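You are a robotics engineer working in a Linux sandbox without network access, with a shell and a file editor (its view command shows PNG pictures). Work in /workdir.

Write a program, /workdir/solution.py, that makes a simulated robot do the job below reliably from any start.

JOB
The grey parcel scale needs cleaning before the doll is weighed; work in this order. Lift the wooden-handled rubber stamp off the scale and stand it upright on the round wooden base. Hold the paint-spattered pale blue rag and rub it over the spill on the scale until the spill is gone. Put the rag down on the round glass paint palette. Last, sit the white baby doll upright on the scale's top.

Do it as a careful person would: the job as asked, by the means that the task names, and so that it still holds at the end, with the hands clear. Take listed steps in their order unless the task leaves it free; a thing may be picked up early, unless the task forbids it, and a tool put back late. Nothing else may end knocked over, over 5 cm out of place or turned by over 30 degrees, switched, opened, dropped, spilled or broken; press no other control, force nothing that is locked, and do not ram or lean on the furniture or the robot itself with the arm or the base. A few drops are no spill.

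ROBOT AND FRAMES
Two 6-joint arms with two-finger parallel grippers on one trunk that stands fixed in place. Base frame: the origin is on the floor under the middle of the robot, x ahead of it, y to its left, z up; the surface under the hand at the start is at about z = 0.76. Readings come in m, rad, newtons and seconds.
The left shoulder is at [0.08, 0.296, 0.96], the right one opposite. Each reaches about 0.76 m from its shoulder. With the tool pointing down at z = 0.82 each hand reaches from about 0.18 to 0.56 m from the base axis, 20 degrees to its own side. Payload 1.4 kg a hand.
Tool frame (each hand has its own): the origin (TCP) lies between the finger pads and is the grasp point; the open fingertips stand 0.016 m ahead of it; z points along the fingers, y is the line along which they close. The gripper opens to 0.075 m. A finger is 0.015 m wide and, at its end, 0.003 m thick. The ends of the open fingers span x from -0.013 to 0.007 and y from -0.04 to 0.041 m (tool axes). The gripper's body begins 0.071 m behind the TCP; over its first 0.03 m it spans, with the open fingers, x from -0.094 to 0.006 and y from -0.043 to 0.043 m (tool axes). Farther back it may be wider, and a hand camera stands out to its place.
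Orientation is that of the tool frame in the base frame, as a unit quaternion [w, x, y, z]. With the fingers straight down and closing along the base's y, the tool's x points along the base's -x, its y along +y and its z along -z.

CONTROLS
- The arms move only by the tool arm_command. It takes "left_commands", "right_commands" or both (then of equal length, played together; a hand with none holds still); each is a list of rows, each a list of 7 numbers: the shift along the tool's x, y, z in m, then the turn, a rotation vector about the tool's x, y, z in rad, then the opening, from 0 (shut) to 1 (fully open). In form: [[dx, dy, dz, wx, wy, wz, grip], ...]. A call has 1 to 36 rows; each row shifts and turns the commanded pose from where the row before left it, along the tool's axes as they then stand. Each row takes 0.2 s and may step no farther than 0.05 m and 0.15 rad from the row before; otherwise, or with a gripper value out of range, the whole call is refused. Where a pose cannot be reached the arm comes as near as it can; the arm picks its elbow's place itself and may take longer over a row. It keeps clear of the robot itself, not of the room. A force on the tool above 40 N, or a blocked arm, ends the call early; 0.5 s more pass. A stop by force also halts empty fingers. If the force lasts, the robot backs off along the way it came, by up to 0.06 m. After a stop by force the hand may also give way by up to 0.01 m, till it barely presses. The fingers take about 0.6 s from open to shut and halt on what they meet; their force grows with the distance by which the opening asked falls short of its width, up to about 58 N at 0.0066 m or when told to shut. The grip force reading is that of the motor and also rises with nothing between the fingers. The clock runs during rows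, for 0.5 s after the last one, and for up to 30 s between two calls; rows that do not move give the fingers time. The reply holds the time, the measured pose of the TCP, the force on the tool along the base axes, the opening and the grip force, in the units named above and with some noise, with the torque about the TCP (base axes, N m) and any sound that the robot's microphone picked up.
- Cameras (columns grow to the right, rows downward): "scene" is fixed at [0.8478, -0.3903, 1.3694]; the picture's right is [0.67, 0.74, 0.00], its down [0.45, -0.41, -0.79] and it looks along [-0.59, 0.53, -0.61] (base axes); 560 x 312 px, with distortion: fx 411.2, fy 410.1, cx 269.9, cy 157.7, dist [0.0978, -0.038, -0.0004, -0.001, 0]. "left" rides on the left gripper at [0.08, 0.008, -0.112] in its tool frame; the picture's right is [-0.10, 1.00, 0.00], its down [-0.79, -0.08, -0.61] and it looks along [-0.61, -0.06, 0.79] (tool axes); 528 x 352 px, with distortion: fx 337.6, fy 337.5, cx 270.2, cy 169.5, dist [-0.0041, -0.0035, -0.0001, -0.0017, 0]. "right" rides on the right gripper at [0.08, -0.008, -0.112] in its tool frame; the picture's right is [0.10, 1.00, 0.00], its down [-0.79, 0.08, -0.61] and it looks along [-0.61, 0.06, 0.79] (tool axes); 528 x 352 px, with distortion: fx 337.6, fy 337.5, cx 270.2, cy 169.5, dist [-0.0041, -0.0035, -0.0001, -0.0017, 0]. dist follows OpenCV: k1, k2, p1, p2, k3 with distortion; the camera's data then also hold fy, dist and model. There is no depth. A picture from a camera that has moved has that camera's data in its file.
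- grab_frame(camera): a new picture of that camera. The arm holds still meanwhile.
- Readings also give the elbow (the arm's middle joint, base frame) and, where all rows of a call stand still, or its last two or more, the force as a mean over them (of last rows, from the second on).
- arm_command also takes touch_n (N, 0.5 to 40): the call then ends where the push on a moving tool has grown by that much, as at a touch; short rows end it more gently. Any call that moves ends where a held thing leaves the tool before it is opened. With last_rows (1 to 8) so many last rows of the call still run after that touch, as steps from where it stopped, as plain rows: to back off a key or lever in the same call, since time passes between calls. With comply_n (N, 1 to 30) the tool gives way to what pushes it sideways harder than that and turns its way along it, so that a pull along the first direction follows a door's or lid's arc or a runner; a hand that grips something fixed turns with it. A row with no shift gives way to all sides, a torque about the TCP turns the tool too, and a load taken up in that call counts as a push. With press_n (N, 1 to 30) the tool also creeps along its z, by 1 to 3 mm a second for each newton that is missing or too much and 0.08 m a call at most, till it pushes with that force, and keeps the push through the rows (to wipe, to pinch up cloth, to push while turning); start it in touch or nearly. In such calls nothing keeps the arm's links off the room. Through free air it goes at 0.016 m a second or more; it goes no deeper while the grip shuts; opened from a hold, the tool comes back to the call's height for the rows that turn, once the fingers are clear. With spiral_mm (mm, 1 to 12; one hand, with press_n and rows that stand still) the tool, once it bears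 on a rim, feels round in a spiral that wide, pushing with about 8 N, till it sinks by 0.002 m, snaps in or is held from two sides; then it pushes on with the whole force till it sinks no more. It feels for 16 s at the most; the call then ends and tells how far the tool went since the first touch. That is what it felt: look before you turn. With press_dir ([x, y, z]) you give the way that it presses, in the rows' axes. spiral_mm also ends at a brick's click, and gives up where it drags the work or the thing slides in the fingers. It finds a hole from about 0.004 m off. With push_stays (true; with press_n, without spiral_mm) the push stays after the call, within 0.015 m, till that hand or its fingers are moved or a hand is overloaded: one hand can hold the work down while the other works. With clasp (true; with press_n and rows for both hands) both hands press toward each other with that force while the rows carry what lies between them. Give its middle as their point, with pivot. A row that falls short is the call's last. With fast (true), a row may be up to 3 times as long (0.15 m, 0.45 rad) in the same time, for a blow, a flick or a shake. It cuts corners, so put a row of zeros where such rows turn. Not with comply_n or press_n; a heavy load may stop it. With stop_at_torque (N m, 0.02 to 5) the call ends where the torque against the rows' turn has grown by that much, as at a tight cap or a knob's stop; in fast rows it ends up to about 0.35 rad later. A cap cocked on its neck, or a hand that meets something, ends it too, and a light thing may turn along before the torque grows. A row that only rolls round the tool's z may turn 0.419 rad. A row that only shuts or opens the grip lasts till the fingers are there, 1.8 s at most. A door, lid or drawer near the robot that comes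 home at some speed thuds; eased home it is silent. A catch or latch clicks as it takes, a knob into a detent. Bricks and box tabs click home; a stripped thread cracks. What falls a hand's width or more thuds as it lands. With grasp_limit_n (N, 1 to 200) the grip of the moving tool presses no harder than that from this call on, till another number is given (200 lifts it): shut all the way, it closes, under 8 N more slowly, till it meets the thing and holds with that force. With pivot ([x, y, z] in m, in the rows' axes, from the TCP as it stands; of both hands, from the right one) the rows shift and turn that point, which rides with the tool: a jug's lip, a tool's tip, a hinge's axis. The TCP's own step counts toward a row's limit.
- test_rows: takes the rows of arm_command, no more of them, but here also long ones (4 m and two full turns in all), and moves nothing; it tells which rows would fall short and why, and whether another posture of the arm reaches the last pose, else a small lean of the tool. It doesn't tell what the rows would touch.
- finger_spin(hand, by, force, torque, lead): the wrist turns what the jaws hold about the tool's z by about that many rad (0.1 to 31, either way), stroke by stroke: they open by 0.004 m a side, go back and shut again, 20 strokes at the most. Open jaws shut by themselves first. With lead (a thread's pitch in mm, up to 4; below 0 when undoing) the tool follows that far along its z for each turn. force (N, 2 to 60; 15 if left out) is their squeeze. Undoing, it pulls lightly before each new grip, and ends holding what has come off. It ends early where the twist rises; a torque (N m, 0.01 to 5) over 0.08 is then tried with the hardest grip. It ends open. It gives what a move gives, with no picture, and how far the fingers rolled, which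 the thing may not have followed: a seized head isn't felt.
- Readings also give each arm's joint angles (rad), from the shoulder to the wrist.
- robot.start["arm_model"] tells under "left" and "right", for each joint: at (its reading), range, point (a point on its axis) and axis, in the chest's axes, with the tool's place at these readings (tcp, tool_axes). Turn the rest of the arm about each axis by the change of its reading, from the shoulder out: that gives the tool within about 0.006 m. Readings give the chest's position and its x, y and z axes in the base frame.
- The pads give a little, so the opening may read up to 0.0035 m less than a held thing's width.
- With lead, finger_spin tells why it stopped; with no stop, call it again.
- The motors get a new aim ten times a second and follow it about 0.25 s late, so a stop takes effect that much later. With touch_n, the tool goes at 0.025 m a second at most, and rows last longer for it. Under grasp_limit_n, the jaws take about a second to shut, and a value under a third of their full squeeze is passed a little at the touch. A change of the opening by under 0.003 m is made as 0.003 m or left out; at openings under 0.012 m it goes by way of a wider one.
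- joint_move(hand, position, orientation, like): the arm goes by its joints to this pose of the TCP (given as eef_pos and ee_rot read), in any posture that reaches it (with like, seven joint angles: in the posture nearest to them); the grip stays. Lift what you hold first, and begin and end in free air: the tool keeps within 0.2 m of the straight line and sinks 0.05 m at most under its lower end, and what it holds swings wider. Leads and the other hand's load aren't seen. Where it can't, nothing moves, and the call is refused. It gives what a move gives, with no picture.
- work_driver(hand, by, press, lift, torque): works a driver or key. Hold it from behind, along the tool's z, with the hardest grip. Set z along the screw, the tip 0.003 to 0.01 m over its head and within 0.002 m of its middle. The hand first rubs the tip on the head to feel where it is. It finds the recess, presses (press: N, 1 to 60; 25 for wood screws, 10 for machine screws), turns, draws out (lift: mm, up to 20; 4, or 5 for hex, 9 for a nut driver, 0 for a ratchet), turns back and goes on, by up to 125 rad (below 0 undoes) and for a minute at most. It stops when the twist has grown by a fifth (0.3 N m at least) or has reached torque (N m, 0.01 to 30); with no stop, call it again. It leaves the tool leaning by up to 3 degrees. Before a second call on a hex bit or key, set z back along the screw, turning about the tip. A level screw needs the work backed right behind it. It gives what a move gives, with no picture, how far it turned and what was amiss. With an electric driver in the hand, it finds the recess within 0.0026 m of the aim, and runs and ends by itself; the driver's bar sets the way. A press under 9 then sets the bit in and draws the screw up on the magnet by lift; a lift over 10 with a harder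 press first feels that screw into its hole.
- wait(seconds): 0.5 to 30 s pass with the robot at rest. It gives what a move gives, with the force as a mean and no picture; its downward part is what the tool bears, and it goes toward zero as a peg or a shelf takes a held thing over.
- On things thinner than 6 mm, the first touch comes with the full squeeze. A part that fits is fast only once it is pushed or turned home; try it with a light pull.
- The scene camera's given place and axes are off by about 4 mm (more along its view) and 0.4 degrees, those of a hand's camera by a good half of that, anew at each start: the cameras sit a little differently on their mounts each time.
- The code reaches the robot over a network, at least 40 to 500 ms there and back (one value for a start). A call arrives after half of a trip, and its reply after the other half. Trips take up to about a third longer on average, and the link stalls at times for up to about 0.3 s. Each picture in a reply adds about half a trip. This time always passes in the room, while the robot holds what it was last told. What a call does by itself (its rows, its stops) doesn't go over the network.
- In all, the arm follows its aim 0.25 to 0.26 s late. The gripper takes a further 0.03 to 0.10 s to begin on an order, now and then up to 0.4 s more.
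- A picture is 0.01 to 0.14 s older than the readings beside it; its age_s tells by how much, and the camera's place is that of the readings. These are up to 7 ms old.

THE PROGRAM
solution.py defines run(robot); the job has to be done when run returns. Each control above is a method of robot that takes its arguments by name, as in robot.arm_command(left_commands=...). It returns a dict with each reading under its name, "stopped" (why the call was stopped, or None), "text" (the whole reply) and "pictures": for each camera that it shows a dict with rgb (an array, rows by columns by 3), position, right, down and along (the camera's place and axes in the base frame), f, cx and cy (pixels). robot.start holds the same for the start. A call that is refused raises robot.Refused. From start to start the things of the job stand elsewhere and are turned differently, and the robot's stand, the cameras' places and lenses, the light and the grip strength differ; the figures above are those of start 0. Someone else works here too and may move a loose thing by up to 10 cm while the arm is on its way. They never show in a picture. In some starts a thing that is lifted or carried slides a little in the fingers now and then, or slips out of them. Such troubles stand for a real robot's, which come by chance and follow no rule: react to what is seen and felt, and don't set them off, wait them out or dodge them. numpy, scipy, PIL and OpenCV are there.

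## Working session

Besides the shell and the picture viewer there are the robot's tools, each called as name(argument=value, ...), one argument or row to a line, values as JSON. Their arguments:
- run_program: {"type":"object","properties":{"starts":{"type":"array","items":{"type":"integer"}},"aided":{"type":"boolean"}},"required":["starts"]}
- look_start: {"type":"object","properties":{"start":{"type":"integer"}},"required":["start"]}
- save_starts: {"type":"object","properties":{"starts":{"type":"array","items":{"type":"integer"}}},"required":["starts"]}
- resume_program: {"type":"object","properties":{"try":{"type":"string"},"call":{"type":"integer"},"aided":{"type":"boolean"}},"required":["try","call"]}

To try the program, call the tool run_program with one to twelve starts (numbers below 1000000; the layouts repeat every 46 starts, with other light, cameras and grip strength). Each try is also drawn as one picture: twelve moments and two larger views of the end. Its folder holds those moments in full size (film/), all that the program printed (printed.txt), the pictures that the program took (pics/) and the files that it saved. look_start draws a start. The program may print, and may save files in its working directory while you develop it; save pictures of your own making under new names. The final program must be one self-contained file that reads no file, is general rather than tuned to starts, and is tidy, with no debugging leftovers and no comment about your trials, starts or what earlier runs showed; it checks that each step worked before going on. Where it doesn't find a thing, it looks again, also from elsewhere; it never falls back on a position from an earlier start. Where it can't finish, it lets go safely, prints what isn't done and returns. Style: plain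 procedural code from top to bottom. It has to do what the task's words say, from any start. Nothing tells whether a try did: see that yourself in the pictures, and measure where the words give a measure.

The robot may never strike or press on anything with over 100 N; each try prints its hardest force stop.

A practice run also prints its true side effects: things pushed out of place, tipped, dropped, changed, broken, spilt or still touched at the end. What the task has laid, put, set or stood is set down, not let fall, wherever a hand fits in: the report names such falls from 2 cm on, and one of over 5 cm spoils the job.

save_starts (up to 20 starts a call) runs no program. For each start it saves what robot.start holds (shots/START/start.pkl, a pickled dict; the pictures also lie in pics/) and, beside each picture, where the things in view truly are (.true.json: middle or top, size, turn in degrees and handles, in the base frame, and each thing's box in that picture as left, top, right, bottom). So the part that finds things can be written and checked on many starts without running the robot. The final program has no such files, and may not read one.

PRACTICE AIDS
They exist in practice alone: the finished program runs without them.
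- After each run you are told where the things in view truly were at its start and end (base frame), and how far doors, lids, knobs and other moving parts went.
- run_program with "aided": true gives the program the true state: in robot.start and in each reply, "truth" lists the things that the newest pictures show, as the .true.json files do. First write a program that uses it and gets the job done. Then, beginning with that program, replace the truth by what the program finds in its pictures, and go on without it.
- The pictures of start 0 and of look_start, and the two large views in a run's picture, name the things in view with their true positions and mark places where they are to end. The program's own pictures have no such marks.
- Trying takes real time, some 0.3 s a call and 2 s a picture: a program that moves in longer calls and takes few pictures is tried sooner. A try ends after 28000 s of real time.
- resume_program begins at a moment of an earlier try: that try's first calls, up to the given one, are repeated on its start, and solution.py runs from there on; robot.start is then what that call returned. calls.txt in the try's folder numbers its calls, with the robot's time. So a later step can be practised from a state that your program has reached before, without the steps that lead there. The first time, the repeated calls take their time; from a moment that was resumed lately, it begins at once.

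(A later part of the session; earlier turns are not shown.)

run_program(
  starts=[8001,8005,8009,8013,8017,8021,8025,8029,8033,8037,8041,8045],
)

```text
start 8001: the program ran to its end; ended at 345 s after 250 calls; force stops 0; side effects: none; picture: runs/067_start8001/film.png
truly, at the start (base frame, m): rubber stamp middle [0.383, 0.182, 0.817], turned -83.0 degrees; display base top [0.576, -0.009, 0.771], turned 125.0 degrees; paint rag middle [0.303, 0.408, 0.761], its own corners [[0.193, 0.501, 0.761], [0.208, 0.304, 0.761], [0.406, 0.318, 0.761], [0.391, 0.515, 0.761]], 100% lying open; glass lid palette middle [0.545, 0.379, 0.768], turned -24.0 degrees; baby doll middle [0.362, -0.041, 0.795], turned -32.0 degrees; parcel scale pan top [0.348, 0.17, 0.778], turned -90.0 degrees; doll head middle [0.363, -0.039, 0.86], turned to -0.0 degrees (shut 0.0, open 90.0); doll left arm middle [0.342, -0.007, 0.805], turned to -0.0 degrees (shut 0.0, open 60.0); parcel scale middle [0.33, 0.17, 0.769], turned -90.0 degrees; doll right arm middle [0.401, -0.044, 0.805], turned to -0.0 degrees (shut 0.0, open 60.0); doll left leg middle [0.357, -0.001, 0.771], turned to -0.0 degrees (shut 0.0, open 80.0); parcel scale tare button middle [0.244, 0.115, 0.779], slid to -0.0 (shut 0.0, open 0.002); doll right leg middle [0.4, -0.028, 0.771], turned to -0.0 degrees (shut 0.0, open 80.0); moss bag middle [0.579, 0.14, 0.77]; display base middle [0.576, -0.009, 0.766], turned 125.0 degrees; silicone finger cap middle [0.498, 0.557, 0.767], turned 161.0 degrees
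truly, at the end (base frame, m): rubber stamp middle [0.574, -0.013, 0.811], turned -105.0 degrees; display base top [0.576, -0.009, 0.771], turned 125.0 degrees; paint rag middle [0.553, 0.381, 0.784], its own corners [[0.513, 0.389, 0.776], [0.528, 0.338, 0.774], [0.602, 0.418, 0.771], [0.64, 0.385, 0.768]], 30% lying open; glass lid palette middle [0.545, 0.379, 0.768], turned -24.0 degrees; baby doll middle [0.355, 0.172, 0.813], turned -15.0 degrees; doll left arm middle [0.326, 0.199, 0.823], turned to -0.0 degrees (shut 0.0, open 60.0); doll head middle [0.355, 0.174, 0.878], turned to -0.1 degrees (shut 0.0, open 90.0); doll left leg middle [0.338, 0.209, 0.789], turned to 0.0 degrees (shut 0.0, open 80.0); doll right arm middle [0.393, 0.181, 0.823], turned to -0.0 degrees (shut 0.0, open 60.0); doll right leg middle [0.387, 0.196, 0.789], turned to 0.0 degrees (shut 0.0, open 80.0); parcel scale middle [0.33, 0.17, 0.769], turned -90.0 degrees; silicone finger cap middle [0.498, 0.557, 0.767], turned 161.0 degrees; parcel scale tare button middle [0.244, 0.115, 0.779], slid to -0.0 (shut 0.0, open 0.002); silicone finger cap middle [0.55, 0.573, 0.767], turned -137.0 degrees
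truly, parts that move: doll head turns from 0 (shut) to 90 (open) degrees: -0 at the start, -0.1 to -0 on the way, -0.1 at the end; doll left arm turns from 0 (shut) to 60 (open) degrees: -0 at the start, -0 to -0 on the way, -0 at the end; doll right arm turns from 0 (shut) to 60 (open) degrees: -0 at the start, -0 to -0 on the way, -0 at the end; doll left leg turns from 0 (shut) to 80 (open) degrees: -0 at the start, -0 to -0 on the way, 0 at the end; parcel scale tare button slides from 0 (shut) to 2 (open) mm: -0 at the start, -0 to -0 on the way, -0 at the end; doll right leg turns from 0 (shut) to 80 (open) degrees: -0 at the start, -0 to -0 on the way, 0 at the end; glue gun trigger turns from 0 (shut) to 17 (open) degrees: -0 at the start, -0 to -0 on the way, -0 at the end
Done: find the things
Done: stand the stamp on the wooden base
Done: wipe the spill off the scale
Done: put the rag on the palette
Done: sit the doll on the scale

start 8005: the program ran to its end; ended at 225 s after 190 calls; force stops 0; side effects: none; picture: runs/067_start8005/film.png
truly, at the start (base frame, m): rubber stamp middle [0.347, 0.186, 0.817], turned -154.0 degrees; display base top [0.509, -0.013, 0.771], turned 155.0 degrees; paint rag middle [0.253, 0.408, 0.761], its own corners [[0.143, 0.501, 0.761], [0.158, 0.304, 0.761], [0.356, 0.318, 0.761], [0.341, 0.515, 0.761]], 100% lying open; glass lid palette middle [0.486, 0.399, 0.768], turned 27.0 degrees; baby doll middle [0.287, -0.097, 0.795], turned 143.0 degrees; parcel scale pan top [0.298, 0.17, 0.778], turned -90.0 degrees; doll head middle [0.286, -0.099, 0.86], turned to 0.0 degrees (shut 0.0, open 90.0); doll right arm middle [0.248, -0.091, 0.805], turned to -0.0 degrees (shut 0.0, open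 60.0); doll left arm middle [0.304, -0.133, 0.805], turned to -0.0 degrees (shut 0.0, open 60.0); doll right leg middle [0.248, -0.106, 0.771], turned to 0.0 degrees (shut 0.0, open 80.0); doll left leg middle [0.289, -0.137, 0.771], turned to -0.0 degrees (shut 0.0, open 80.0); parcel scale tare button middle [0.194, 0.115, 0.779], slid to -0.0 (shut 0.0, open 0.002); parcel scale middle [0.28, 0.17, 0.769], turned -90.0 degrees; display base middle [0.509, -0.013, 0.766], turned 155.0 degrees; moss bag middle [0.529, 0.14, 0.77]; silicone finger cap middle [0.448, 0.557, 0.767], turned 161.0 degrees
truly, at the end (base frame, m): rubber stamp middle [0.509, -0.012, 0.811], turned 180.0 degrees; display base top [0.509, -0.013, 0.771], turned 155.0 degrees; paint rag middle [0.497, 0.399, 0.786], its own corners [[0.511, 0.444, 0.778], [0.459, 0.406, 0.777], [0.463, 0.352, 0.779], [0.542, 0.471, 0.767]], 27% lying open; glass lid palette middle [0.486, 0.399, 0.768], turned 27.0 degrees; baby doll middle [0.302, 0.174, 0.813], turned 166.0 degrees; parcel scale pan top [0.298, 0.17, 0.778], turned -90.0 degrees; doll head middle [0.302, 0.172, 0.878], turned to -0.1 degrees (shut 0.0, open 90.0); doll right arm middle [0.264, 0.165, 0.823], turned to -0.0 degrees (shut 0.0, open 60.0); silicone finger cap middle [0.448, 0.557, 0.767], turned 161.0 degrees; parcel scale middle [0.28, 0.17, 0.769], turned -90.0 degrees; doll left arm middle [0.331, 0.148, 0.823], turned to -0.0 degrees (shut 0.0, open 60.0); doll left leg middle [0.319, 0.138, 0.789], turned to 0.0 degrees (shut 0.0, open 80.0); silicone finger cap middle [0.5, 0.573, 0.767], turned -137.0 degrees; silicone finger cap middle [0.53, 0.651, 0.767], turned -161.0 degrees
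truly, parts that move: doll head turns from 0 (shut) to 90 (open) degrees: 0 at the start, -0.1 to 0 on the way, -0.1 at the end; doll right arm turns from 0 (shut) to 60 (open) degrees: -0 at the start, -0 to -0 on the way, -0 at the end; doll left arm turns from 0 (shut) to 60 (open) degrees: -0 at the start, -0 to -0 on the way, -0 at the end; doll right leg turns from 0 (shut) to 80 (open) degrees: 0 at the start, 0 to 0 on the way, 0 at the end; doll left leg turns from 0 (shut) to 80 (open) degrees: -0 at the start, -0 to -0 on the way, 0 at the end; parcel scale tare button slides from 0 (shut) to 2 (open) mm: -0 at the start, -0 to -0 on the way, -0 at the end; glue gun stand turns from 70 (shut) to 0 (open) degrees: 0 at the start, 0 to 0 on the way, 0 at the end
Done: find the things
Done: stand the stamp on the wooden base
Done: wipe the spill off the scale
Done: put the rag on the palette
Done: sit the doll on the scale

start 8009: the program ran to its end; ended at 353 s after 237 calls; force stops 0; side effects: none; picture: runs/067_start8009/film.png
truly, at the start (base frame, m): rubber stamp middle [0.39, 0.117, 0.817], turned 79.0 degrees; display base top [0.568, -0.029, 0.771], turned -72.0 degrees; paint rag middle [0.303, 0.358, 0.761], its own corners [[0.193, 0.451, 0.761], [0.208, 0.254, 0.761], [0.406, 0.268, 0.761], [0.391, 0.465, 0.761]], 100% lying open; glass lid palette middle [0.527, 0.359, 0.768], turned -85.0 degrees; baby doll middle [0.365, -0.024, 0.795], turned -172.0 degrees; parcel scale pan top [0.348, 0.12, 0.778], turned -90.0 degrees; doll head middle [0.365, -0.026, 0.86], turned to -0.0 degrees (shut 0.0, open 90.0); doll right arm middle [0.333, -0.047, 0.805], turned to -0.0 degrees (shut 0.0, open 60.0); parcel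 scale tare button middle [0.244, 0.065, 0.779], slid to -0.0 (shut 0.0, open 0.002); doll right leg middle [0.344, -0.059, 0.771], turned to -0.0 degrees (shut 0.0, open 80.0); doll left arm middle [0.402, -0.037, 0.805], turned to -0.0 degrees (shut 0.0, open 60.0); doll left leg middle [0.395, -0.051, 0.771], turned to -0.0 degrees (shut 0.0, open 80.0); parcel scale middle [0.33, 0.12, 0.769], turned -90.0 degrees; silicone finger cap middle [0.498, 0.507, 0.767], turned 161.0 degrees; silicone finger cap middle [0.55, 0.523, 0.767], turned -137.0 degrees; moss bag middle [0.579, 0.09, 0.77]
truly, at the end (base frame, m): paint rag middle [0.525, 0.375, 0.786], its own corners [[0.432, 0.391, 0.761], [0.522, 0.374, 0.777], [0.566, 0.411, 0.771], [0.584, 0.37, 0.773]], 24% lying open; glass lid palette middle [0.527, 0.359, 0.768], turned -85.0 degrees; silicone finger cap middle [0.498, 0.507, 0.767], turned 161.0 degrees; parcel scale middle [0.33, 0.12, 0.769], turned -90.0 degrees; silicone finger cap middle [0.55, 0.523, 0.767], turned -137.0 degrees; doll right leg middle [0.344, 0.089, 0.789], turned to 0.0 degrees (shut 0.0, open 80.0); parcel scale tare button middle [0.244, 0.065, 0.779], slid to -0.0 (shut 0.0, open 0.002); silicone finger cap middle [0.58, 0.601, 0.767], turned -161.0 degrees
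truly, parts that move: doll head turns from 0 (shut) to 90 (open) degrees: -0 at the start, -0.1 to -0 on the way, -0.1 at the end; doll right arm turns from 0 (shut) to 60 (open) degrees: -0 at the start, -0 to -0 on the way, -0 at the end; parcel scale tare button slides from 0 (shut) to 2 (open) mm: -0 at the start, -0 to -0 on the way, -0 at the end; doll right leg turns from 0 (shut) to 80 (open) degrees: -0 at the start, -0 to -0 on the way, 0 at the end; doll left arm turns from 0 (shut) to 60 (open) degrees: -0 at the start, -0 to -0 on the way, -0 at the end; doll left leg turns from 0 (shut) to 80 (open) degrees: -0 at the start, -0 to -0 on the way, 0 at the end; glue gun trigger turns from 0 (shut) to 17 (open) degrees: -0 at the start, -0 to -0 on the way, -0 at the end; loaded glue stick slides from 0 (shut) to 110 (open) mm: 0 at the start, 0 to 0 on the way, 0 at the end
Done: find the things
Done: stand the stamp on the wooden base
Done: wipe the spill off the scale
Done: put the rag on the palette
Done: sit the doll on the scale

start 8013: the program ran to its end; ended at 226 s after 190 calls; force stops 0; side effects: none; picture: runs/067_start8013/film.png
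truly, at the start (base frame, m): rubber stamp middle [0.504, 0.086, 0.817], turned -64.0 degrees; display base top [0.644, -0.08, 0.771], turned -72.0 degrees; paint rag middle [0.403, 0.308, 0.761], its own corners [[0.293, 0.401, 0.761], [0.308, 0.204, 0.761], [0.506, 0.218, 0.761], [0.491, 0.415, 0.761]], 100% lying open; glass lid palette middle [0.653, 0.289, 0.768], turned 15.0 degrees; baby doll middle [0.304, -0.191, 0.795], turned 98.0 degrees; parcel scale pan top [0.448, 0.07, 0.778], turned -90.0 degrees; doll head middle [0.302, -0.191, 0.86], turned to -0.0 degrees (shut 0.0, open 90.0); doll right arm middle [0.281, -0.159, 0.805], turned to -0.0 degrees (shut 0.0, open 60.0); parcel scale tare button middle [0.344, 0.015, 0.779], slid to -0.0 (shut 0.0, open 0.002); doll right leg middle [0.27, -0.17, 0.771], turned to 0.0 degrees (shut 0.0, open 80.0); doll left arm middle [0.29, -0.228, 0.805], turned to -0.0 degrees (shut 0.0, open 60.0); parcel scale middle [0.43, 0.07, 0.769], turned -90.0 degrees; doll left leg middle [0.277, -0.22, 0.771], turned to -0.0 degrees (shut 0.0, open 80.0); silicone finger cap middle [0.598, 0.457, 0.767], turned 161.0 degrees; display base middle [0.644, -0.08, 0.766], turned -72.0 degrees; silicone finger cap middle [0.65, 0.473, 0.767], turned -137.0 degrees
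truly, at the end (base frame, m): rubber stamp middle [0.644, -0.077, 0.811], turned -84.0 degrees; display base top [0.644, -0.08, 0.771], turned -72.0 degrees; paint rag middle [0.651, 0.34, 0.785], its own corners [[0.609, 0.34, 0.771], [0.646, 0.271, 0.777], [0.718, 0.343, 0.761], [0.678, 0.346, 0.772]], 22% lying open; glass lid palette middle [0.653, 0.289, 0.768], turned 15.0 degrees; baby doll middle [0.45, 0.065, 0.813], turned 136.0 degrees; parcel scale pan top [0.448, 0.07, 0.778], turned -90.0 degrees; silicone finger cap middle [0.598, 0.457, 0.767], turned 161.0 degrees; doll right arm middle [0.413, 0.076, 0.823], turned to -0.0 degrees (shut 0.0, open 60.0); doll head middle [0.449, 0.063, 0.878], turned to -34.3 degrees (shut 0.0, open 90.0)
truly, parts that move: doll head turns from 0 (shut) to 90 (open) degrees: -0 at the start, -34.3 to -0 on the way, -34.3 at the end; doll right arm turns from 0 (shut) to 60 (open) degrees: -0 at the start, -0 to -0 on the way, -0 at the end; parcel scale tare button slides from 0 (shut) to 2 (open) mm: -0 at the start, -0 to -0 on the way, -0 at the end; doll right leg turns from 0 (shut) to 80 (open) degrees: 0 at the start, 0 to 0 on the way, -0 at the end; doll left arm turns from 0 (shut) to 60 (open) degrees: -0 at the start, -0 to -0 on the way, -0 at the end; doll left leg turns from 0 (shut) to 80 (open) degrees: -0 at the start, -0 to -0 on the way, 0 at the end; glue gun trigger turns from 0 (shut) to 17 (open) degrees: -0 at the start, -0 to -0 on the way, -0 at the end
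Done: find the things
Done: stand the stamp on the wooden base
Done: wipe the spill off the scale
Done: put the rag on the palette
Done: sit the doll on the scale

start 8017: the program ran to its end; ended at 225 s after 187 calls; force stops 0; side effects: none; picture: runs/067_start8017/film.png
truly, at the start (base frame, m): rubber stamp middle [0.357, 0.119, 0.817], turned -99.0 degrees; display base top [0.52, -0.066, 0.771], turned 46.0 degrees; paint rag middle [0.253, 0.358, 0.761], its own corners [[0.143, 0.451, 0.761], [0.158, 0.254, 0.761], [0.356, 0.268, 0.761], [0.341, 0.465, 0.761]], 100% lying open; glass lid palette middle [0.515, 0.368, 0.768], turned -93.0 degrees; baby doll middle [0.231, -0.064, 0.795], turned -108.0 degrees; parcel scale pan top [0.298, 0.12, 0.778], turned -90.0 degrees; doll head middle [0.233, -0.065, 0.86], turned to 0.0 degrees (shut 0.0, open 90.0); doll left arm middle [0.259, -0.037, 0.805], turned to -0.0 degrees (shut 0.0, open 60.0); doll right arm middle [0.238, -0.103, 0.805], turned to -0.0 degrees (shut 0.0, open 60.0); doll left leg middle [0.268, -0.049, 0.771], turned to -0.0 degrees (shut 0.0, open 80.0); parcel scale tare button middle [0.194, 0.065, 0.779], slid to -0.0 (shut 0.0, open 0.002); doll right leg middle [0.253, -0.098, 0.771], turned to 0.0 degrees (shut 0.0, open 80.0); parcel scale middle [0.28, 0.12, 0.769], turned -90.0 degrees; silicone finger cap middle [0.448, 0.507, 0.767], turned 161.0 degrees; silicone finger cap middle [0.5, 0.523, 0.767], turned -137.0 degrees; display base middle [0.52, -0.066, 0.766], turned 46.0 degrees
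truly, at the end (base frame, m): rubber stamp middle [0.526, -0.065, 0.811], turned -126.0 degrees; display base top [0.52, -0.066, 0.771], turned 46.0 degrees; paint rag middle [0.512, 0.356, 0.788], its own corners [[0.55, 0.364, 0.777], [0.464, 0.354, 0.779], [0.48, 0.373, 0.775], [0.568, 0.39, 0.779]], 20% lying open; glass lid palette middle [0.515, 0.368, 0.768], turned -93.0 degrees; baby doll middle [0.297, 0.116, 0.813], turned -100.0 degrees; parcel scale pan top [0.298, 0.12, 0.778], turned -90.0 degrees; silicone finger cap middle [0.448, 0.507, 0.767], turned 161.0 degrees; doll left arm middle [0.321, 0.148, 0.823], turned to -0.0 degrees (shut 0.0, open 60.0); doll head middle [0.299, 0.116, 0.878], turned to -0.0 degrees (shut 0.0, open 90.0); silicone finger cap middle [0.5, 0.523, 0.767], turned -137.0 degrees; doll left leg middle [0.332, 0.136, 0.789], turned to 0.0 degrees (shut 0.0, open 80.0); parcel scale middle [0.28, 0.12, 0.769], turned -90.0 degrees; silicone finger cap middle [0.53, 0.601, 0.767], turned -161.0 degrees; doll right arm middle [0.309, 0.079, 0.823], turned to -0.0 degrees (shut 0.0, open 60.0); doll right leg middle [0.323, 0.086, 0.789], turned to 0.0 degrees (shut 0.0, open 80.0); parcel scale tare button middle [0.194, 0.065, 0.779], slid to -0.0 (shut 0.0, open 0.002)
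truly, parts that move: doll head turns from 0 (shut) to 90 (open) degrees: 0 at the start, 0 to 0 on the way, -0 at the end; doll left arm turns from 0 (shut) to 60 (open) degrees: -0 at the start, -0 to -0 on the way, -0 at the end; doll right arm turns from 0 (shut) to 60 (open) degrees: -0 at the start, -0 to -0 on the way, -0 at the end; doll left leg turns from 0 (shut) to 80 (open) degrees: -0 at the start, -0 to -0 on the way, 0 at the end; parcel scale tare button slides from 0 (shut) to 2 (open) mm: -0 at the start, -0 to -0 on the way, -0 at the end; doll right leg turns from 0 (shut) to 80 (open) degrees: 0 at the start, 0 to 0 on the way, 0 at the end; glue gun trigger turns from 0 (shut) to 17 (open) degrees: -0 at the start, -0 to -0 on the way, -0 at the end; glue gun stand turns from 70 (shut) to 0 (open) degrees: 0 at the start, 0 to 0 on the way, 0 at the end
Done: find the things
Done: stand the stamp on the wooden base
Done: wipe the spill off the scale
Done: put the rag on the palette
Done: sit the doll on the scale

start 8021: the program ran to its end; ended at 288 s after 182 calls; force stops 0; side effects: none; picture: runs/067_start8021/film.png
truly, at the start (base frame, m): rubber stamp middle [0.339, 0.131, 0.817], turned 94.0 degrees; display base top [0.524, -0.14, 0.771], turned 81.0 degrees; paint rag middle [0.253, 0.358, 0.761], its own corners [[0.143, 0.451, 0.761], [0.158, 0.254, 0.761], [0.356, 0.268, 0.761], [0.341, 0.465, 0.761]], 100% lying open; glass lid palette middle [0.495, 0.369, 0.768], turned -13.0 degrees; baby doll middle [0.357, -0.217, 0.795], turned -52.0 degrees; parcel scale pan top [0.298, 0.12, 0.778], turned -90.0 degrees; doll head middle [0.359, -0.216, 0.86], turned to 0.0 degrees (shut 0.0, open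 90.0); doll left arm middle [0.35, -0.178, 0.805], turned to -0.0 degrees (shut 0.0, open 60.0); parcel scale tare button middle [0.194, 0.065, 0.779], slid to -0.0 (shut 0.0, open 0.002); parcel scale middle [0.28, 0.12, 0.769], turned -90.0 degrees; doll left leg middle [0.366, -0.178, 0.771], turned to -0.0 degrees (shut 0.0, open 80.0); doll right arm middle [0.393, -0.233, 0.805], turned to -0.0 degrees (shut 0.0, open 60.0); doll right leg middle [0.397, -0.218, 0.771], turned to 0.0 degrees (shut 0.0, open 80.0); display base middle [0.524, -0.14, 0.766], turned 81.0 degrees; moss bag middle [0.529, 0.09, 0.77]; glue trimming middle [0.602, 0.188, 0.761], its own corners [[0.588, 0.2, 0.761], [0.603, 0.182, 0.761], [0.614, 0.18, 0.761], [0.616, 0.187, 0.761]], 100% lying open
truly, at the end (base frame, m): rubber stamp middle [0.519, -0.139, 0.811], turned 41.0 degrees; display base top [0.524, -0.14, 0.771], turned 81.0 degrees; paint rag middle [0.477, 0.364, 0.787], its own corners [[0.49, 0.324, 0.774], [0.461, 0.384, 0.777], [0.464, 0.389, 0.776], [0.537, 0.31, 0.77]], 22% lying open; glass lid palette middle [0.495, 0.369, 0.768], turned -13.0 degrees; baby doll middle [0.297, 0.123, 0.813], turned -4.0 degrees; silicone finger cap middle [0.448, 0.507, 0.767], turned 161.0 degrees; doll left arm middle [0.264, 0.144, 0.823], turned to -0.0 degrees (shut 0.0, open 60.0); doll head middle [0.297, 0.125, 0.878], turned to -0.6 degrees (shut 0.0, open 90.0); doll left leg middle [0.274, 0.156, 0.789], turned to 0.0 degrees (shut 0.0, open 80.0); doll right arm middle [0.333, 0.139, 0.823], turned to -0.0 degrees (shut 0.0, open 60.0); doll right leg middle [0.325, 0.152, 0.789], turned to 0.0 degrees (shut 0.0, open 80.0); silicone finger cap middle [0.5,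 0.523, 0.767], turned -137.0 degrees; parcel scale middle [0.28, 0.12, 0.769], turned -90.0 degrees; silicone finger cap middle [0.53, 0.601, 0.767], turned -161.0 degrees; parcel scale tare button middle [0.194, 0.065, 0.779], slid to -0.0 (shut 0.0, open 0.002)
truly, parts that move: doll head turns from 0 (shut) to 90 (open) degrees: 0 at the start, -0.6 to 0 on the way, -0.6 at the end; doll left arm turns from 0 (shut) to 60 (open) degrees: -0 at the start, -0 to -0 on the way, -0 at the end; parcel scale tare button slides from 0 (shut) to 2 (open) mm: -0 at the start, -0 to -0 on the way, -0 at the end; doll left leg turns from 0 (shut) to 80 (open) degrees: -0 at the start, -0 to -0 on the way, 0 at the end; doll right arm turns from 0 (shut) to 60 (open) degrees: -0 at the start, -0 to -0 on the way, -0 at the end; doll right leg turns from 0 (shut) to 80 (open) degrees: 0 at the start, 0 to 0 on the way, 0 at the end; loaded glue stick slides from 0 (shut) to 110 (open) mm: 0 at the start, 0 to 0 on the way, 0 at the end; glue gun stand turns from 70 (shut) to 0 (open) degrees: 0 at the start, 0 to 0 on the way, 0 at the end
Done: find the things
Done: stand the stamp on the wooden base
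Done: wipe the spill off the scale
Done: put the rag on the palette
Done: sit the doll on the scale

start 8025: the program ran to its end; ended at 231 s after 181 calls; force stops 0; side effects: none; picture: runs/067_start8025/film.png
truly, at the start (base frame, m): rubber stamp middle [0.357, 0.073, 0.817], turned 74.0 degrees; display base top [0.516, -0.143, 0.771], turned -122.0 degrees; paint rag middle [0.253, 0.308, 0.761], its own corners [[0.143, 0.401, 0.761], [0.158, 0.204, 0.761], [0.356, 0.218, 0.761], [0.341, 0.415, 0.761]], 100% lying open; glass lid palette middle [0.484, 0.292, 0.768], turned 75.0 degrees; baby doll middle [0.228, -0.196, 0.795], turned 173.0 degrees; parcel scale pan top [0.298, 0.07, 0.778], turned -90.0 degrees; doll head middle [0.228, -0.198, 0.86], turned to 0.0 degrees (shut 0.0, open 90.0); doll left arm middle [0.26, -0.218, 0.805], turned to -0.0 degrees (shut 0.0, open 60.0); parcel scale middle [0.28, 0.07, 0.769], turned -90.0 degrees; doll right arm middle [0.191, -0.21, 0.805], turned to -0.0 degrees (shut 0.0, open 60.0); doll left leg middle [0.25, -0.23, 0.771], turned to -0.0 degrees (shut 0.0, open 80.0); doll right leg middle [0.199, -0.224, 0.771], turned to 0.0 degrees (shut 0.0, open 80.0); moss bag middle [0.529, 0.04, 0.77]; silicone finger cap middle [0.448, 0.457, 0.767], turned 161.0 degrees; glue trimming middle [0.602, 0.138, 0.761], its own corners [[0.588, 0.15, 0.761], [0.603, 0.132, 0.761], [0.614, 0.13, 0.761], [0.616, 0.137, 0.761]], 100% lying open; display base middle [0.516, -0.143, 0.766], turned -122.0 degrees
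truly, at the end (base frame, m): rubber stamp middle [0.508, -0.147, 0.811], turned 45.0 degrees; display base top [0.516, -0.143, 0.771], turned -122.0 degrees; paint rag middle [0.484, 0.284, 0.787], its own corners [[0.509, 0.269, 0.775], [0.448, 0.265, 0.774], [0.465, 0.287, 0.776], [0.538, 0.318, 0.772]], 22% lying open; glass lid palette middle [0.484, 0.292, 0.768], turned 75.0 degrees; baby doll middle [0.301, 0.075, 0.813], turned -159.0 degrees; parcel scale pan top [0.298, 0.07, 0.778], turned -90.0 degrees; silicone finger cap middle [0.448, 0.457, 0.767], turned 161.0 degrees; silicone finger cap middle [0.5, 0.473, 0.767], turned -137.0 degrees; doll head middle [0.302, 0.073, 0.878], turned to -0.0 degrees (shut 0.0, open 90.0); silicone finger cap middle [0.53, 0.551, 0.767], turned -161.0 degrees; doll left arm middle [0.34, 0.071, 0.823], turned to -0.0 degrees (shut 0.0, open 60.0); doll right arm middle [0.276, 0.045, 0.823], turned to -0.0 degrees (shut 0.0, open 60.0); parcel scale middle [0.28, 0.07, 0.769], turned -90.0 degrees; doll left leg middle [0.336, 0.055, 0.789], turned to 0.0 degrees (shut 0.0, open 80.0); doll right leg middle [0.289, 0.037, 0.789], turned to 0.0 degrees (shut 0.0, open 80.0); glue gun trigger middle [0.563, 0.599, 0.777], turned to -0.0 degrees (shut 0.0, open 17.0)
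truly, parts that move: doll head turns from 0 (shut) to 90 (open) degrees: 0 at the start, 0 to 0 on the way, -0 at the end; doll left arm turns from 0 (shut) to 60 (open) degrees: -0 at the start, -0 to -0 on the way, -0 at the end; doll right arm turns from 0 (shut) to 60 (open) degrees: -0 at the start, -0 to -0 on the way, -0 at the end; doll left leg turns from 0 (shut) to 80 (open) degrees: -0 at the start, -0 to -0 on the way, 0 at the end; doll right leg turns from 0 (shut) to 80 (open) degrees: 0 at the start, 0 to 0 on the way, 0 at the end; glue gun trigger turns from 0 (shut) to 17 (open) degrees: -0 at the start, -0 to -0 on the way, -0 at the end; parcel scale tare button slides from 0 (shut) to 2 (open) mm: -0 at the start, -0 to -0 on the way, -0 at the end
Done: find the things
Done: stand the stamp on the wooden base
Done: wipe the spill off the scale
Done: put the rag on the palette
Done: sit the doll on the scale

start 8029: the program ran to its end; ended at 261 s after 177 calls; force stops 0; side effects: none; picture: runs/067_start8029/film.png
truly, at the start (base frame, m): rubber stamp middle [0.437, 0.015, 0.817], turned -33.0 degrees; display base top [0.619, -0.167, 0.771], turned 72.0 degrees; paint rag middle [0.353, 0.258, 0.761], its own corners [[0.243, 0.351, 0.761], [0.258, 0.154, 0.761], [0.456, 0.168, 0.761], [0.441, 0.365, 0.761]], 100% lying open; glass lid palette middle [0.593, 0.278, 0.768], turned -10.0 degrees; baby doll middle [0.313, -0.222, 0.795], turned 121.0 degrees; parcel scale pan top [0.398, 0.02, 0.778], turned -90.0 degrees; doll head middle [0.311, -0.223, 0.86], turned to 0.0 degrees (shut 0.0, open 90.0); parcel scale tare button middle [0.294, -0.035, 0.779], slid to -0.0 (shut 0.0, open 0.002); doll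 right arm middle [0.279, -0.202, 0.805], turned to -0.0 degrees (shut 0.0, open 60.0); doll right leg middle [0.273, -0.216, 0.771], turned to -0.0 degrees (shut 0.0, open 80.0); parcel scale middle [0.38, 0.02, 0.769], turned -90.0 degrees; doll left arm middle [0.315, -0.261, 0.805], turned to -0.0 degrees (shut 0.0, open 60.0); doll left leg middle [0.299, -0.26, 0.771], turned to -0.0 degrees (shut 0.0, open 80.0); silicone finger cap middle [0.548, 0.407, 0.767], turned 161.0 degrees; display base middle [0.619, -0.167, 0.766], turned 72.0 degrees; moss bag middle [0.629, -0.01, 0.77]
truly, at the end (base frame, m): rubber stamp middle [0.629, -0.168, 0.811], turned -58.0 degrees; display base top [0.619, -0.167, 0.771], turned 72.0 degrees; paint rag middle [0.598, 0.284, 0.788], its own corners [[0.53, 0.288, 0.771], [0.573, 0.271, 0.777], [0.674, 0.291, 0.769], [0.67, 0.306, 0.77]], 23% lying open; glass lid palette middle [0.593, 0.278, 0.768], turned -10.0 degrees; baby doll middle [0.401, 0.02, 0.813], turned 147.0 degrees; parcel scale pan top [0.398, 0.02, 0.778], turned -90.0 degrees; silicone finger cap middle [0.548, 0.407, 0.767], turned 161.0 degrees; silicone finger cap middle [0.6, 0.423, 0.767], turned -137.0 degrees
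truly, parts that move: doll head turns from 0 (shut) to 90 (open) degrees: 0 at the start, 0 to 0 on the way, -0 at the end; parcel scale tare button slides from 0 (shut) to 2 (open) mm: -0 at the start, -0 to -0 on the way, -0 at the end; doll right arm turns from 0 (shut) to 60 (open) degrees: -0 at the start, -0 to -0 on the way, -0 at the end; doll right leg turns from 0 (shut) to 80 (open) degrees: -0 at the start, -0 to -0 on the way, 0 at the end; doll left arm turns from 0 (shut) to 60 (open) degrees: -0 at the start, -0 to -0 on the way, -0 at the end; doll left leg turns from 0 (shut) to 80 (open) degrees: -0 at the start, -0 to -0 on the way, 0 at the end; glue gun trigger turns from 0 (shut) to 17 (open) degrees: -0 at the start, -0 to -0 on the way, -0 at the end; glue gun switch slides from 0 (shut) to 8 (open) mm: 8 at the start, 8 to 8 on the way, 8 at the end
Done: find the things
Done: stand the stamp on the wooden base
Done: wipe the spill off the scale
Done: put the rag on the palette
Done: sit the doll on the scale

start 8033: the program ran to its end; ended at 263 s after 201 calls; force stops 0; side effects: none; picture: runs/067_start8033/film.png
truly, at the start (base frame, m): rubber stamp middle [0.35, 0.156, 0.817], turned 78.0 degrees; display base top [0.489, -0.112, 0.771], turned 79.0 degrees; paint rag middle [0.253, 0.408, 0.761], its own corners [[0.143, 0.501, 0.761], [0.158, 0.304, 0.761], [0.356, 0.318, 0.761], [0.341, 0.515, 0.761]], 100% lying open; glass lid palette middle [0.451, 0.383, 0.768], turned -85.0 degrees; baby doll middle [0.317, 0.0, 0.795], turned 82.0 degrees; parcel scale pan top [0.298, 0.17, 0.778], turned -90.0 degrees; doll head middle [0.315, 0.0, 0.86], turned to 0.0 degrees (shut 0.0, open 90.0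); doll left arm middle [0.294, -0.032, 0.805], turned to -0.0 degrees (shut 0.0, open 60.0); doll right arm middle [0.304, 0.037, 0.805], turned to -0.0 degrees (shut 0.0, open 60.0); doll left leg middle [0.283, -0.021, 0.771], turned to 0.0 degrees (shut 0.0, open 80.0); doll right leg middle [0.29, 0.03, 0.771], turned to 0.0 degrees (shut 0.0, open 80.0); parcel scale tare button middle [0.194, 0.115, 0.779], slid to -0.0 (shut 0.0, open 0.002); parcel scale middle [0.28, 0.17, 0.769], turned -90.0 degrees; silicone finger cap middle [0.448, 0.557, 0.767], turned 161.0 degrees; display base middle [0.489, -0.112, 0.766], turned 79.0 degrees; moss bag middle [0.529, 0.14, 0.77]
truly, at the end (base frame, m): rubber stamp middle [0.487, -0.12, 0.811], turned 61.0 degrees; display base top [0.489, -0.112, 0.771], turned 80.0 degrees; paint rag middle [0.438, 0.421, 0.785], its own corners [[0.484, 0.379, 0.776], [0.43, 0.431, 0.773], [0.407, 0.411, 0.773], [0.509, 0.397, 0.772]], 22% lying open; glass lid palette middle [0.451, 0.383, 0.768], turned -85.0 degrees; baby doll middle [0.302, 0.177, 0.813], turned 99.0 degrees; parcel scale pan top [0.298, 0.17, 0.778], turned -90.0 degrees; doll right arm middle [0.279, 0.209, 0.823], turned to -0.0 degrees (shut 0.0, open 60.0); doll head middle [0.3, 0.177, 0.878], turned to -2.7 degrees (shut 0.0, open 90.0); silicone finger cap middle [0.448, 0.557, 0.767], turned 161.0 degrees; parcel scale middle [0.28, 0.17, 0.769], turned -90.0 degrees; doll left arm middle [0.289, 0.14, 0.823], turned to -0.0 degrees (shut 0.0, open 60.0); silicone finger cap middle [0.5, 0.573, 0.767], turned -137.0 degrees; doll left leg middle [0.275, 0.147, 0.789], turned to 0.0 degrees (shut 0.0, open 80.0); parcel scale tare button middle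 [0.194, 0.115, 0.779], slid to -0.0 (shut 0.0, open 0.002); silicone finger cap middle [0.53, 0.651, 0.767], turned -161.0 degrees
truly, parts that move: doll head turns from 0 (shut) to 90 (open) degrees: 0 at the start, -2.7 to 0 on the way, -2.7 at the end; doll left arm turns from 0 (shut) to 60 (open) degrees: -0 at the start, -0 to -0 on the way, -0 at the end; doll right arm turns from 0 (shut) to 60 (open) degrees: -0 at the start, -0 to -0 on the way, -0 at the end; doll left leg turns from 0 (shut) to 80 (open) degrees: 0 at the start, 0 to 0 on the way, 0 at the end; doll right leg turns from 0 (shut) to 80 (open) degrees: 0 at the start, 0 to 0 on the way, 0 at the end; parcel scale tare button slides from 0 (shut) to 2 (open) mm: -0 at the start, -0 to -0 on the way, -0 at the end; glue gun trigger turns from 0 (shut) to 17 (open) degrees: -0 at the start, -0 to -0 on the way, -0 at the end
Done: find the things
Done: stand the stamp on the wooden base
Done: wipe the spill off the scale
Done: put the rag on the palette
Done: sit the doll on the scale

start 8037: the program ran to its end; ended at 246 s after 196 calls; force stops 0; side effects: none; picture: runs/067_start8037/film.png
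truly, at the start (base frame, m): rubber stamp middle [0.339, 0.083, 0.817], turned -34.0 degrees; display base top [0.473, -0.11, 0.771], turned 117.0 degrees; paint rag middle [0.253, 0.308, 0.761], its own corners [[0.143, 0.401, 0.761], [0.158, 0.204, 0.761], [0.356, 0.218, 0.761], [0.341, 0.415, 0.761]], 100% lying open; glass lid palette middle [0.491, 0.323, 0.768], turned -76.0 degrees; baby doll middle [0.317, -0.245, 0.795], turned 67.0 degrees; parcel scale pan top [0.298, 0.07, 0.778], turned -90.0 degrees; doll head middle [0.315, -0.244, 0.86], turned to 0.0 degrees (shut 0.0, open 90.0); doll right arm middle [0.314, -0.206, 0.805], turned to -0.0 degrees (shut 0.0, open 60.0); doll right leg middle [0.298, -0.209, 0.771], turned to -0.0 degrees (shut 0.0, open 80.0); display base middle [0.473, -0.11, 0.766], turned 117.0 degrees; parcel scale middle [0.28, 0.07, 0.769], turned -90.0 degrees; doll left arm middle [0.286, -0.27, 0.805], turned to -0.0 degrees (shut 0.0, open 60.0); doll left leg middle [0.278, -0.256, 0.771], turned to -0.0 degrees (shut 0.0, open 80.0); silicone finger cap middle [0.448, 0.457, 0.767], turned 161.0 degrees; moss bag middle [0.529, 0.04, 0.77]; silicone finger cap middle [0.5, 0.473, 0.767], turned -137.0 degrees
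truly, at the end (base frame, m): rubber stamp middle [0.465, -0.111, 0.811], turned -63.0 degrees; display base top [0.473, -0.11, 0.771], turned 117.0 degrees; paint rag middle [0.494, 0.334, 0.784], its own corners [[0.45, 0.336, 0.774], [0.454, 0.293, 0.774], [0.552, 0.378, 0.77], [0.556, 0.382, 0.768]], 30% lying open; glass lid palette middle [0.491, 0.323, 0.768], turned -76.0 degrees; baby doll middle [0.29, 0.07, 0.813], turned 62.0 degrees; parcel scale pan top [0.298, 0.07, 0.778], turned -90.0 degrees; silicone finger cap middle [0.448, 0.457, 0.767], turned 161.0 degrees; silicone finger cap middle [0.5, 0.473, 0.767], turned -137.0 degrees; doll right arm middle [0.291, 0.109, 0.823], turned to -0.0 degrees (shut 0.0, open 60.0); silicone finger cap middle [0.53, 0.551, 0.767], turned -161.0 degrees; doll right leg middle [0.275, 0.107, 0.789], turned to -0.0 degrees (shut 0.0, open 80.0); doll head middle [0.289, 0.071, 0.878], turned to 0.2 degrees (shut 0.0, open 90.0); glue gun trigger middle [0.563, 0.599, 0.777], turned to -0.0 degrees (shut 0.0, open 17.0); doll left leg middle [0.251, 0.062, 0.789], turned to 0.0 degrees (shut 0.0, open 80.0); doll left arm middle [0.258, 0.048, 0.823], turned to -0.0 degrees (shut 0.0, open 60.0); parcel scale middle [0.28, 0.07, 0.769], turned -90.0 degrees
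truly, parts that move: doll head turns from 0 (shut) to 90 (open) degrees: 0 at the start, 0 to 0.2 on the way, 0.2 at the end; doll right arm turns from 0 (shut) to 60 (open) degrees: -0 at the start, -0 to -0 on the way, -0 at the end; doll right leg turns from 0 (shut) to 80 (open) degrees: -0 at the start, -0 to -0 on the way, -0 at the end; doll left arm turns from 0 (shut) to 60 (open) degrees: -0 at the start, -0 to -0 on the way, -0 at the end; doll left leg turns from 0 (shut) to 80 (open) degrees: -0 at the start, -0 to -0 on the way, 0 at the end; glue gun trigger turns from 0 (shut) to 17 (open) degrees: -0 at the start, -0 to -0 on the way, -0 at the end; parcel scale tare button slides from 0 (shut) to 2 (open) mm: -0 at the start, -0 to -0 on the way, -0 at the end
Done: find the things
Done: stand the stamp on the wooden base
Done: wipe the spill off the scale
Done: put the rag on the palette
Done: sit the doll on the scale

start 8041: the program ran to its end; ended at 251 s after 174 calls; force stops 0; side effects: none; picture: runs/067_start8041/film.png
truly, at the start (base frame, m): rubber stamp middle [0.345, 0.132, 0.817], turned -136.0 degrees; display base top [0.574, -0.095, 0.771], turned -73.0 degrees; paint rag middle [0.253, 0.358, 0.761], its own corners [[0.143, 0.451, 0.761], [0.158, 0.254, 0.761], [0.356, 0.268, 0.761], [0.341, 0.465, 0.761]], 100% lying open; glass lid palette middle [0.504, 0.3, 0.768], turned 170.0 degrees; baby doll middle [0.392, -0.143, 0.795], turned 112.0 degrees; parcel scale pan top [0.298, 0.12, 0.778], turned -90.0 degrees; doll head middle [0.39, -0.144, 0.86], turned to 0.0 degrees (shut 0.0, open 90.0); doll right arm middle [0.362, -0.118, 0.805], turned to -0.0 degrees (shut 0.0, open 60.0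); parcel scale tare button middle [0.194, 0.065, 0.779], slid to -0.0 (shut 0.0, open 0.002); doll right leg middle [0.354, -0.131, 0.771], turned to 0.0 degrees (shut 0.0, open 80.0); parcel scale middle [0.28, 0.12, 0.769], turned -90.0 degrees; doll left arm middle [0.388, -0.182, 0.805], turned to -0.0 degrees (shut 0.0, open 60.0); doll left leg middle [0.373, -0.178, 0.771], turned to 0.0 degrees (shut 0.0, open 80.0); silicone finger cap middle [0.448, 0.508, 0.767], turned 161.0 degrees; moss bag middle [0.529, 0.09, 0.77]; silicone finger cap middle [0.5, 0.523, 0.767], turned -137.0 degrees
truly, at the end (base frame, m): rubber stamp middle [0.571, -0.099, 0.811], turned -154.0 degrees; display base top [0.574, -0.095, 0.771], turned -73.0 degrees; paint rag middle [0.509, 0.301, 0.788], its own corners [[0.541, 0.329, 0.774], [0.48, 0.266, 0.774], [0.446, 0.308, 0.772], [0.565, 0.34, 0.774]], 21% lying open; glass lid palette middle [0.504, 0.3, 0.768], turned 170.0 degrees; baby doll middle [0.298, 0.119, 0.813], turned 150.0 degrees; parcel scale pan top [0.298, 0.12, 0.778], turned -90.0 degrees; silicone finger cap middle [0.448, 0.508, 0.767], turned 161.0 degrees; silicone finger cap middle [0.5, 0.523, 0.767], turned -137.0 degrees; doll head middle [0.297, 0.117, 0.878], turned to -0.0 degrees (shut 0.0, open 90.0); doll right arm middle [0.259, 0.12, 0.823], turned to -0.0 degrees (shut 0.0, open 60.0); parcel scale middle [0.28, 0.12, 0.769], turned -90.0 degrees; silicone finger cap middle [0.53, 0.601, 0.767], turned -161.0 degrees; doll left arm middle [0.319, 0.085, 0.823], turned to -0.0 degrees (shut 0.0, open 60.0); doll left leg middle [0.305, 0.079, 0.789], turned to 0.0 degrees (shut 0.0, open 80.0)
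truly, parts that move: doll head turns from 0 (shut) to 90 (open) degrees: 0 at the start, 0 to 0 on the way, -0 at the end; doll right arm turns from 0 (shut) to 60 (open) degrees: -0 at the start, -0 to -0 on the way, -0 at the end; parcel scale tare button slides from 0 (shut) to 2 (open) mm: -0 at the start, -0 to -0 on the way, -0 at the end; doll right leg turns from 0 (shut) to 80 (open) degrees: 0 at the start, 0 to 0 on the way, 0 at the end; doll left arm turns from 0 (shut) to 60 (open) degrees: -0 at the start, -0 to -0 on the way, -0 at the end; doll left leg turns from 0 (shut) to 80 (open) degrees: 0 at the start, 0 to 0 on the way, 0 at the end; glue gun trigger turns from 0 (shut) to 17 (open) degrees: -0 at the start, -0 to -0 on the way, -0 at the end
Done: find the things
Done: stand the stamp on the wooden base
Done: wipe the spill off the scale
Done: put the rag on the palette
Done: sit the doll on the scale

start 8045: the program ran to its end; ended at 213 s after 185 calls; force stops 0; side effects: none; picture: runs/067_start8045/film.png
truly, at the start (base frame, m): rubber stamp middle [0.41, 0.104, 0.817], turned 82.0 degrees; display base top [0.461, -0.085, 0.771], turned -15.0 degrees; paint rag middle [0.303, 0.358, 0.761], its own corners [[0.193, 0.451, 0.761], [0.208, 0.254, 0.761], [0.406, 0.268, 0.761], [0.391, 0.465, 0.761]], 100% lying open; glass lid palette middle [0.524, 0.335, 0.768], turned 64.0 degrees; baby doll middle [0.247, -0.066, 0.795], turned -172.0 degrees; parcel scale pan top [0.348, 0.12, 0.778], turned -90.0 degrees; doll head middle [0.247, -0.068, 0.86], turned to -0.0 degrees (shut 0.0, open 90.0); doll left arm middle [0.284, -0.08, 0.805], turned to -0.0 degrees (shut 0.0, open 60.0); doll right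 arm middle [0.215, -0.089, 0.805], turned to -0.0 degrees (shut 0.0, open 60.0); doll left leg middle [0.276, -0.093, 0.771], turned to -0.0 degrees (shut 0.0, open 80.0); parcel scale tare button middle [0.244, 0.065, 0.779], slid to -0.0 (shut 0.0, open 0.002); doll right leg middle [0.226, -0.1, 0.771], turned to 0.0 degrees (shut 0.0, open 80.0); parcel scale middle [0.33, 0.12, 0.769], turned -90.0 degrees; display base middle [0.461, -0.085, 0.766], turned -15.0 degrees; silicone finger cap middle [0.498, 0.507, 0.767], turned 161.0 degrees; moss bag middle [0.579, 0.09, 0.77]
truly, at the end (base frame, m): rubber stamp middle [0.455, -0.088, 0.811], turned 61.0 degrees; display base top [0.461, -0.085, 0.771], turned -15.0 degrees; paint rag middle [0.515, 0.353, 0.789], its own corners [[0.495, 0.369, 0.774], [0.472, 0.313, 0.774], [0.568, 0.351, 0.776], [0.589, 0.344, 0.771]], 29% lying open; glass lid palette middle [0.524, 0.335, 0.768], turned 64.0 degrees; baby doll middle [0.351, 0.124, 0.813], turned -167.0 degrees; silicone finger cap middle [0.498, 0.507, 0.767], turned 161.0 degrees; doll head middle [0.352, 0.122, 0.878], turned to -0.1 degrees (shut 0.0, open 90.0); doll right arm middle [0.321, 0.099, 0.823], turned to -0.0 degrees (shut 0.0, open 60.0); parcel scale middle [0.33, 0.12, 0.769], turned -90.0 degrees; silicone finger cap middle [0.55, 0.523, 0.767], turned -137.0 degrees; doll left arm middle [0.389, 0.114, 0.823], turned to -0.0 degrees (shut 0.0, open 60.0); doll right leg middle [0.333, 0.088, 0.789], turned to 0.0 degrees (shut 0.0, open 80.0); doll left leg middle [0.383, 0.1, 0.789], turned to 0.0 degrees (shut 0.0, open 80.0); parcel scale tare button middle [0.244, 0.065, 0.779], slid to -0.0 (shut 0.0, open 0.002); silicone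 finger cap middle [0.58, 0.601, 0.767], turned -161.0 degrees
truly, parts that move: doll head turns from 0 (shut) to 90 (open) degrees: -0 at the start, -0.1 to -0 on the way, -0.1 at the end; doll left arm turns from 0 (shut) to 60 (open) degrees: -0 at the start, -0 to -0 on the way, -0 at the end; doll right arm turns from 0 (shut) to 60 (open) degrees: -0 at the start, -0 to -0 on the way, -0 at the end; doll left leg turns from 0 (shut) to 80 (open) degrees: -0 at the start, -0 to -0 on the way, 0 at the end; parcel scale tare button slides from 0 (shut) to 2 (open) mm: -0 at the start, -0 to -0 on the way, -0 at the end; doll right leg turns from 0 (shut) to 80 (open) degrees: 0 at the start, 0 to 0 on the way, 0 at the end; glue gun trigger turns from 0 (shut) to 17 (open) degrees: -0 at the start, -0 to -0 on the way, -0 at the end
Done: find the things
Done: stand the stamp on the wooden base
Done: wipe the spill off the scale
Done: put the rag on the palette
Done: sit the doll on the scale
```

```bash
cd /workdir/dev; python v_clean.py 067; cd ../runs; grep -c wait 067_*/calls.txt; tail -62 067_start8013/calls.txt | cut -c1-200
```

```text
067_start8001/calls.txt:0
067_start8005/calls.txt:0
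067_start8009/calls.txt:0
067_start8013/calls.txt:0
067_start8017/calls.txt:0
067_start8021/calls.txt:0
067_start8025/calls.txt:0
067_start8029/calls.txt:0
067_start8033/calls.txt:0
067_start8037/calls.txt:0
067_start8041/calls.txt:0
067_start8045/calls.txt:0
129 162.1 s grab_frame
130 164.5 s arm_command
131 165.5 s arm_command
132 166.3 s arm_command
133 167.1 s arm_command
134 168.8 s arm_command
135 170.2 s arm_command
136 171.5 s arm_command
137 172.9 s arm_command
138 173.0 s grab_frame
139 175.6 s arm_command
140 179.2 s arm_command
141 179.2 s grab_frame
142 179.8 s test_rows
143 181.6 s arm_command
144 181.7 s grab_frame
145 182.4 s test_rows
146 182.5 s test_rows
147 182.6 s test_rows
148 184.7 s arm_command
149 184.8 s grab_frame
150 186.7 s arm_command
151 186.8 s grab_frame
152 188.6 s arm_command
153 189.4 s arm_command
154 189.4 s grab_frame
155 191.1 s arm_command
156 192.0 s arm_command
157 192.0 s grab_frame
158 194.4 s arm_command
159 195.3 s arm_command
160 195.4 s grab_frame
161 197.1 s arm_command
162 197.9 s arm_command
163 198.0 s grab_frame
164 199.6 s arm_command
165 199.7 s grab_frame
166 202.2 s arm_command
167 203.6 s arm_command
168 203.7 s test_rows
169 203.8 s test_rows
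170 206.0 s arm_command
171 206.1 s grab_frame
172 206.6 s grab_frame
173 207.2 s test_rows
174 207.3 s test_rows
175 209.7 s arm_command
176 210.6 s arm_command
177 211.4 s arm_command
178 211.5 s grab_frame
179 212.8 s arm_command
180 213.6 s arm_command
181 214.3 s arm_command
182 215.1 s arm_command
183 216.0 s arm_command
184 216.8 s arm_command
185 217.6 s arm_command
186 218.6 s arm_command
187 220.0 s arm_command
188 221.4 s arm_command
189 221.4 s grab_frame
190 226.0 s arm_command
```

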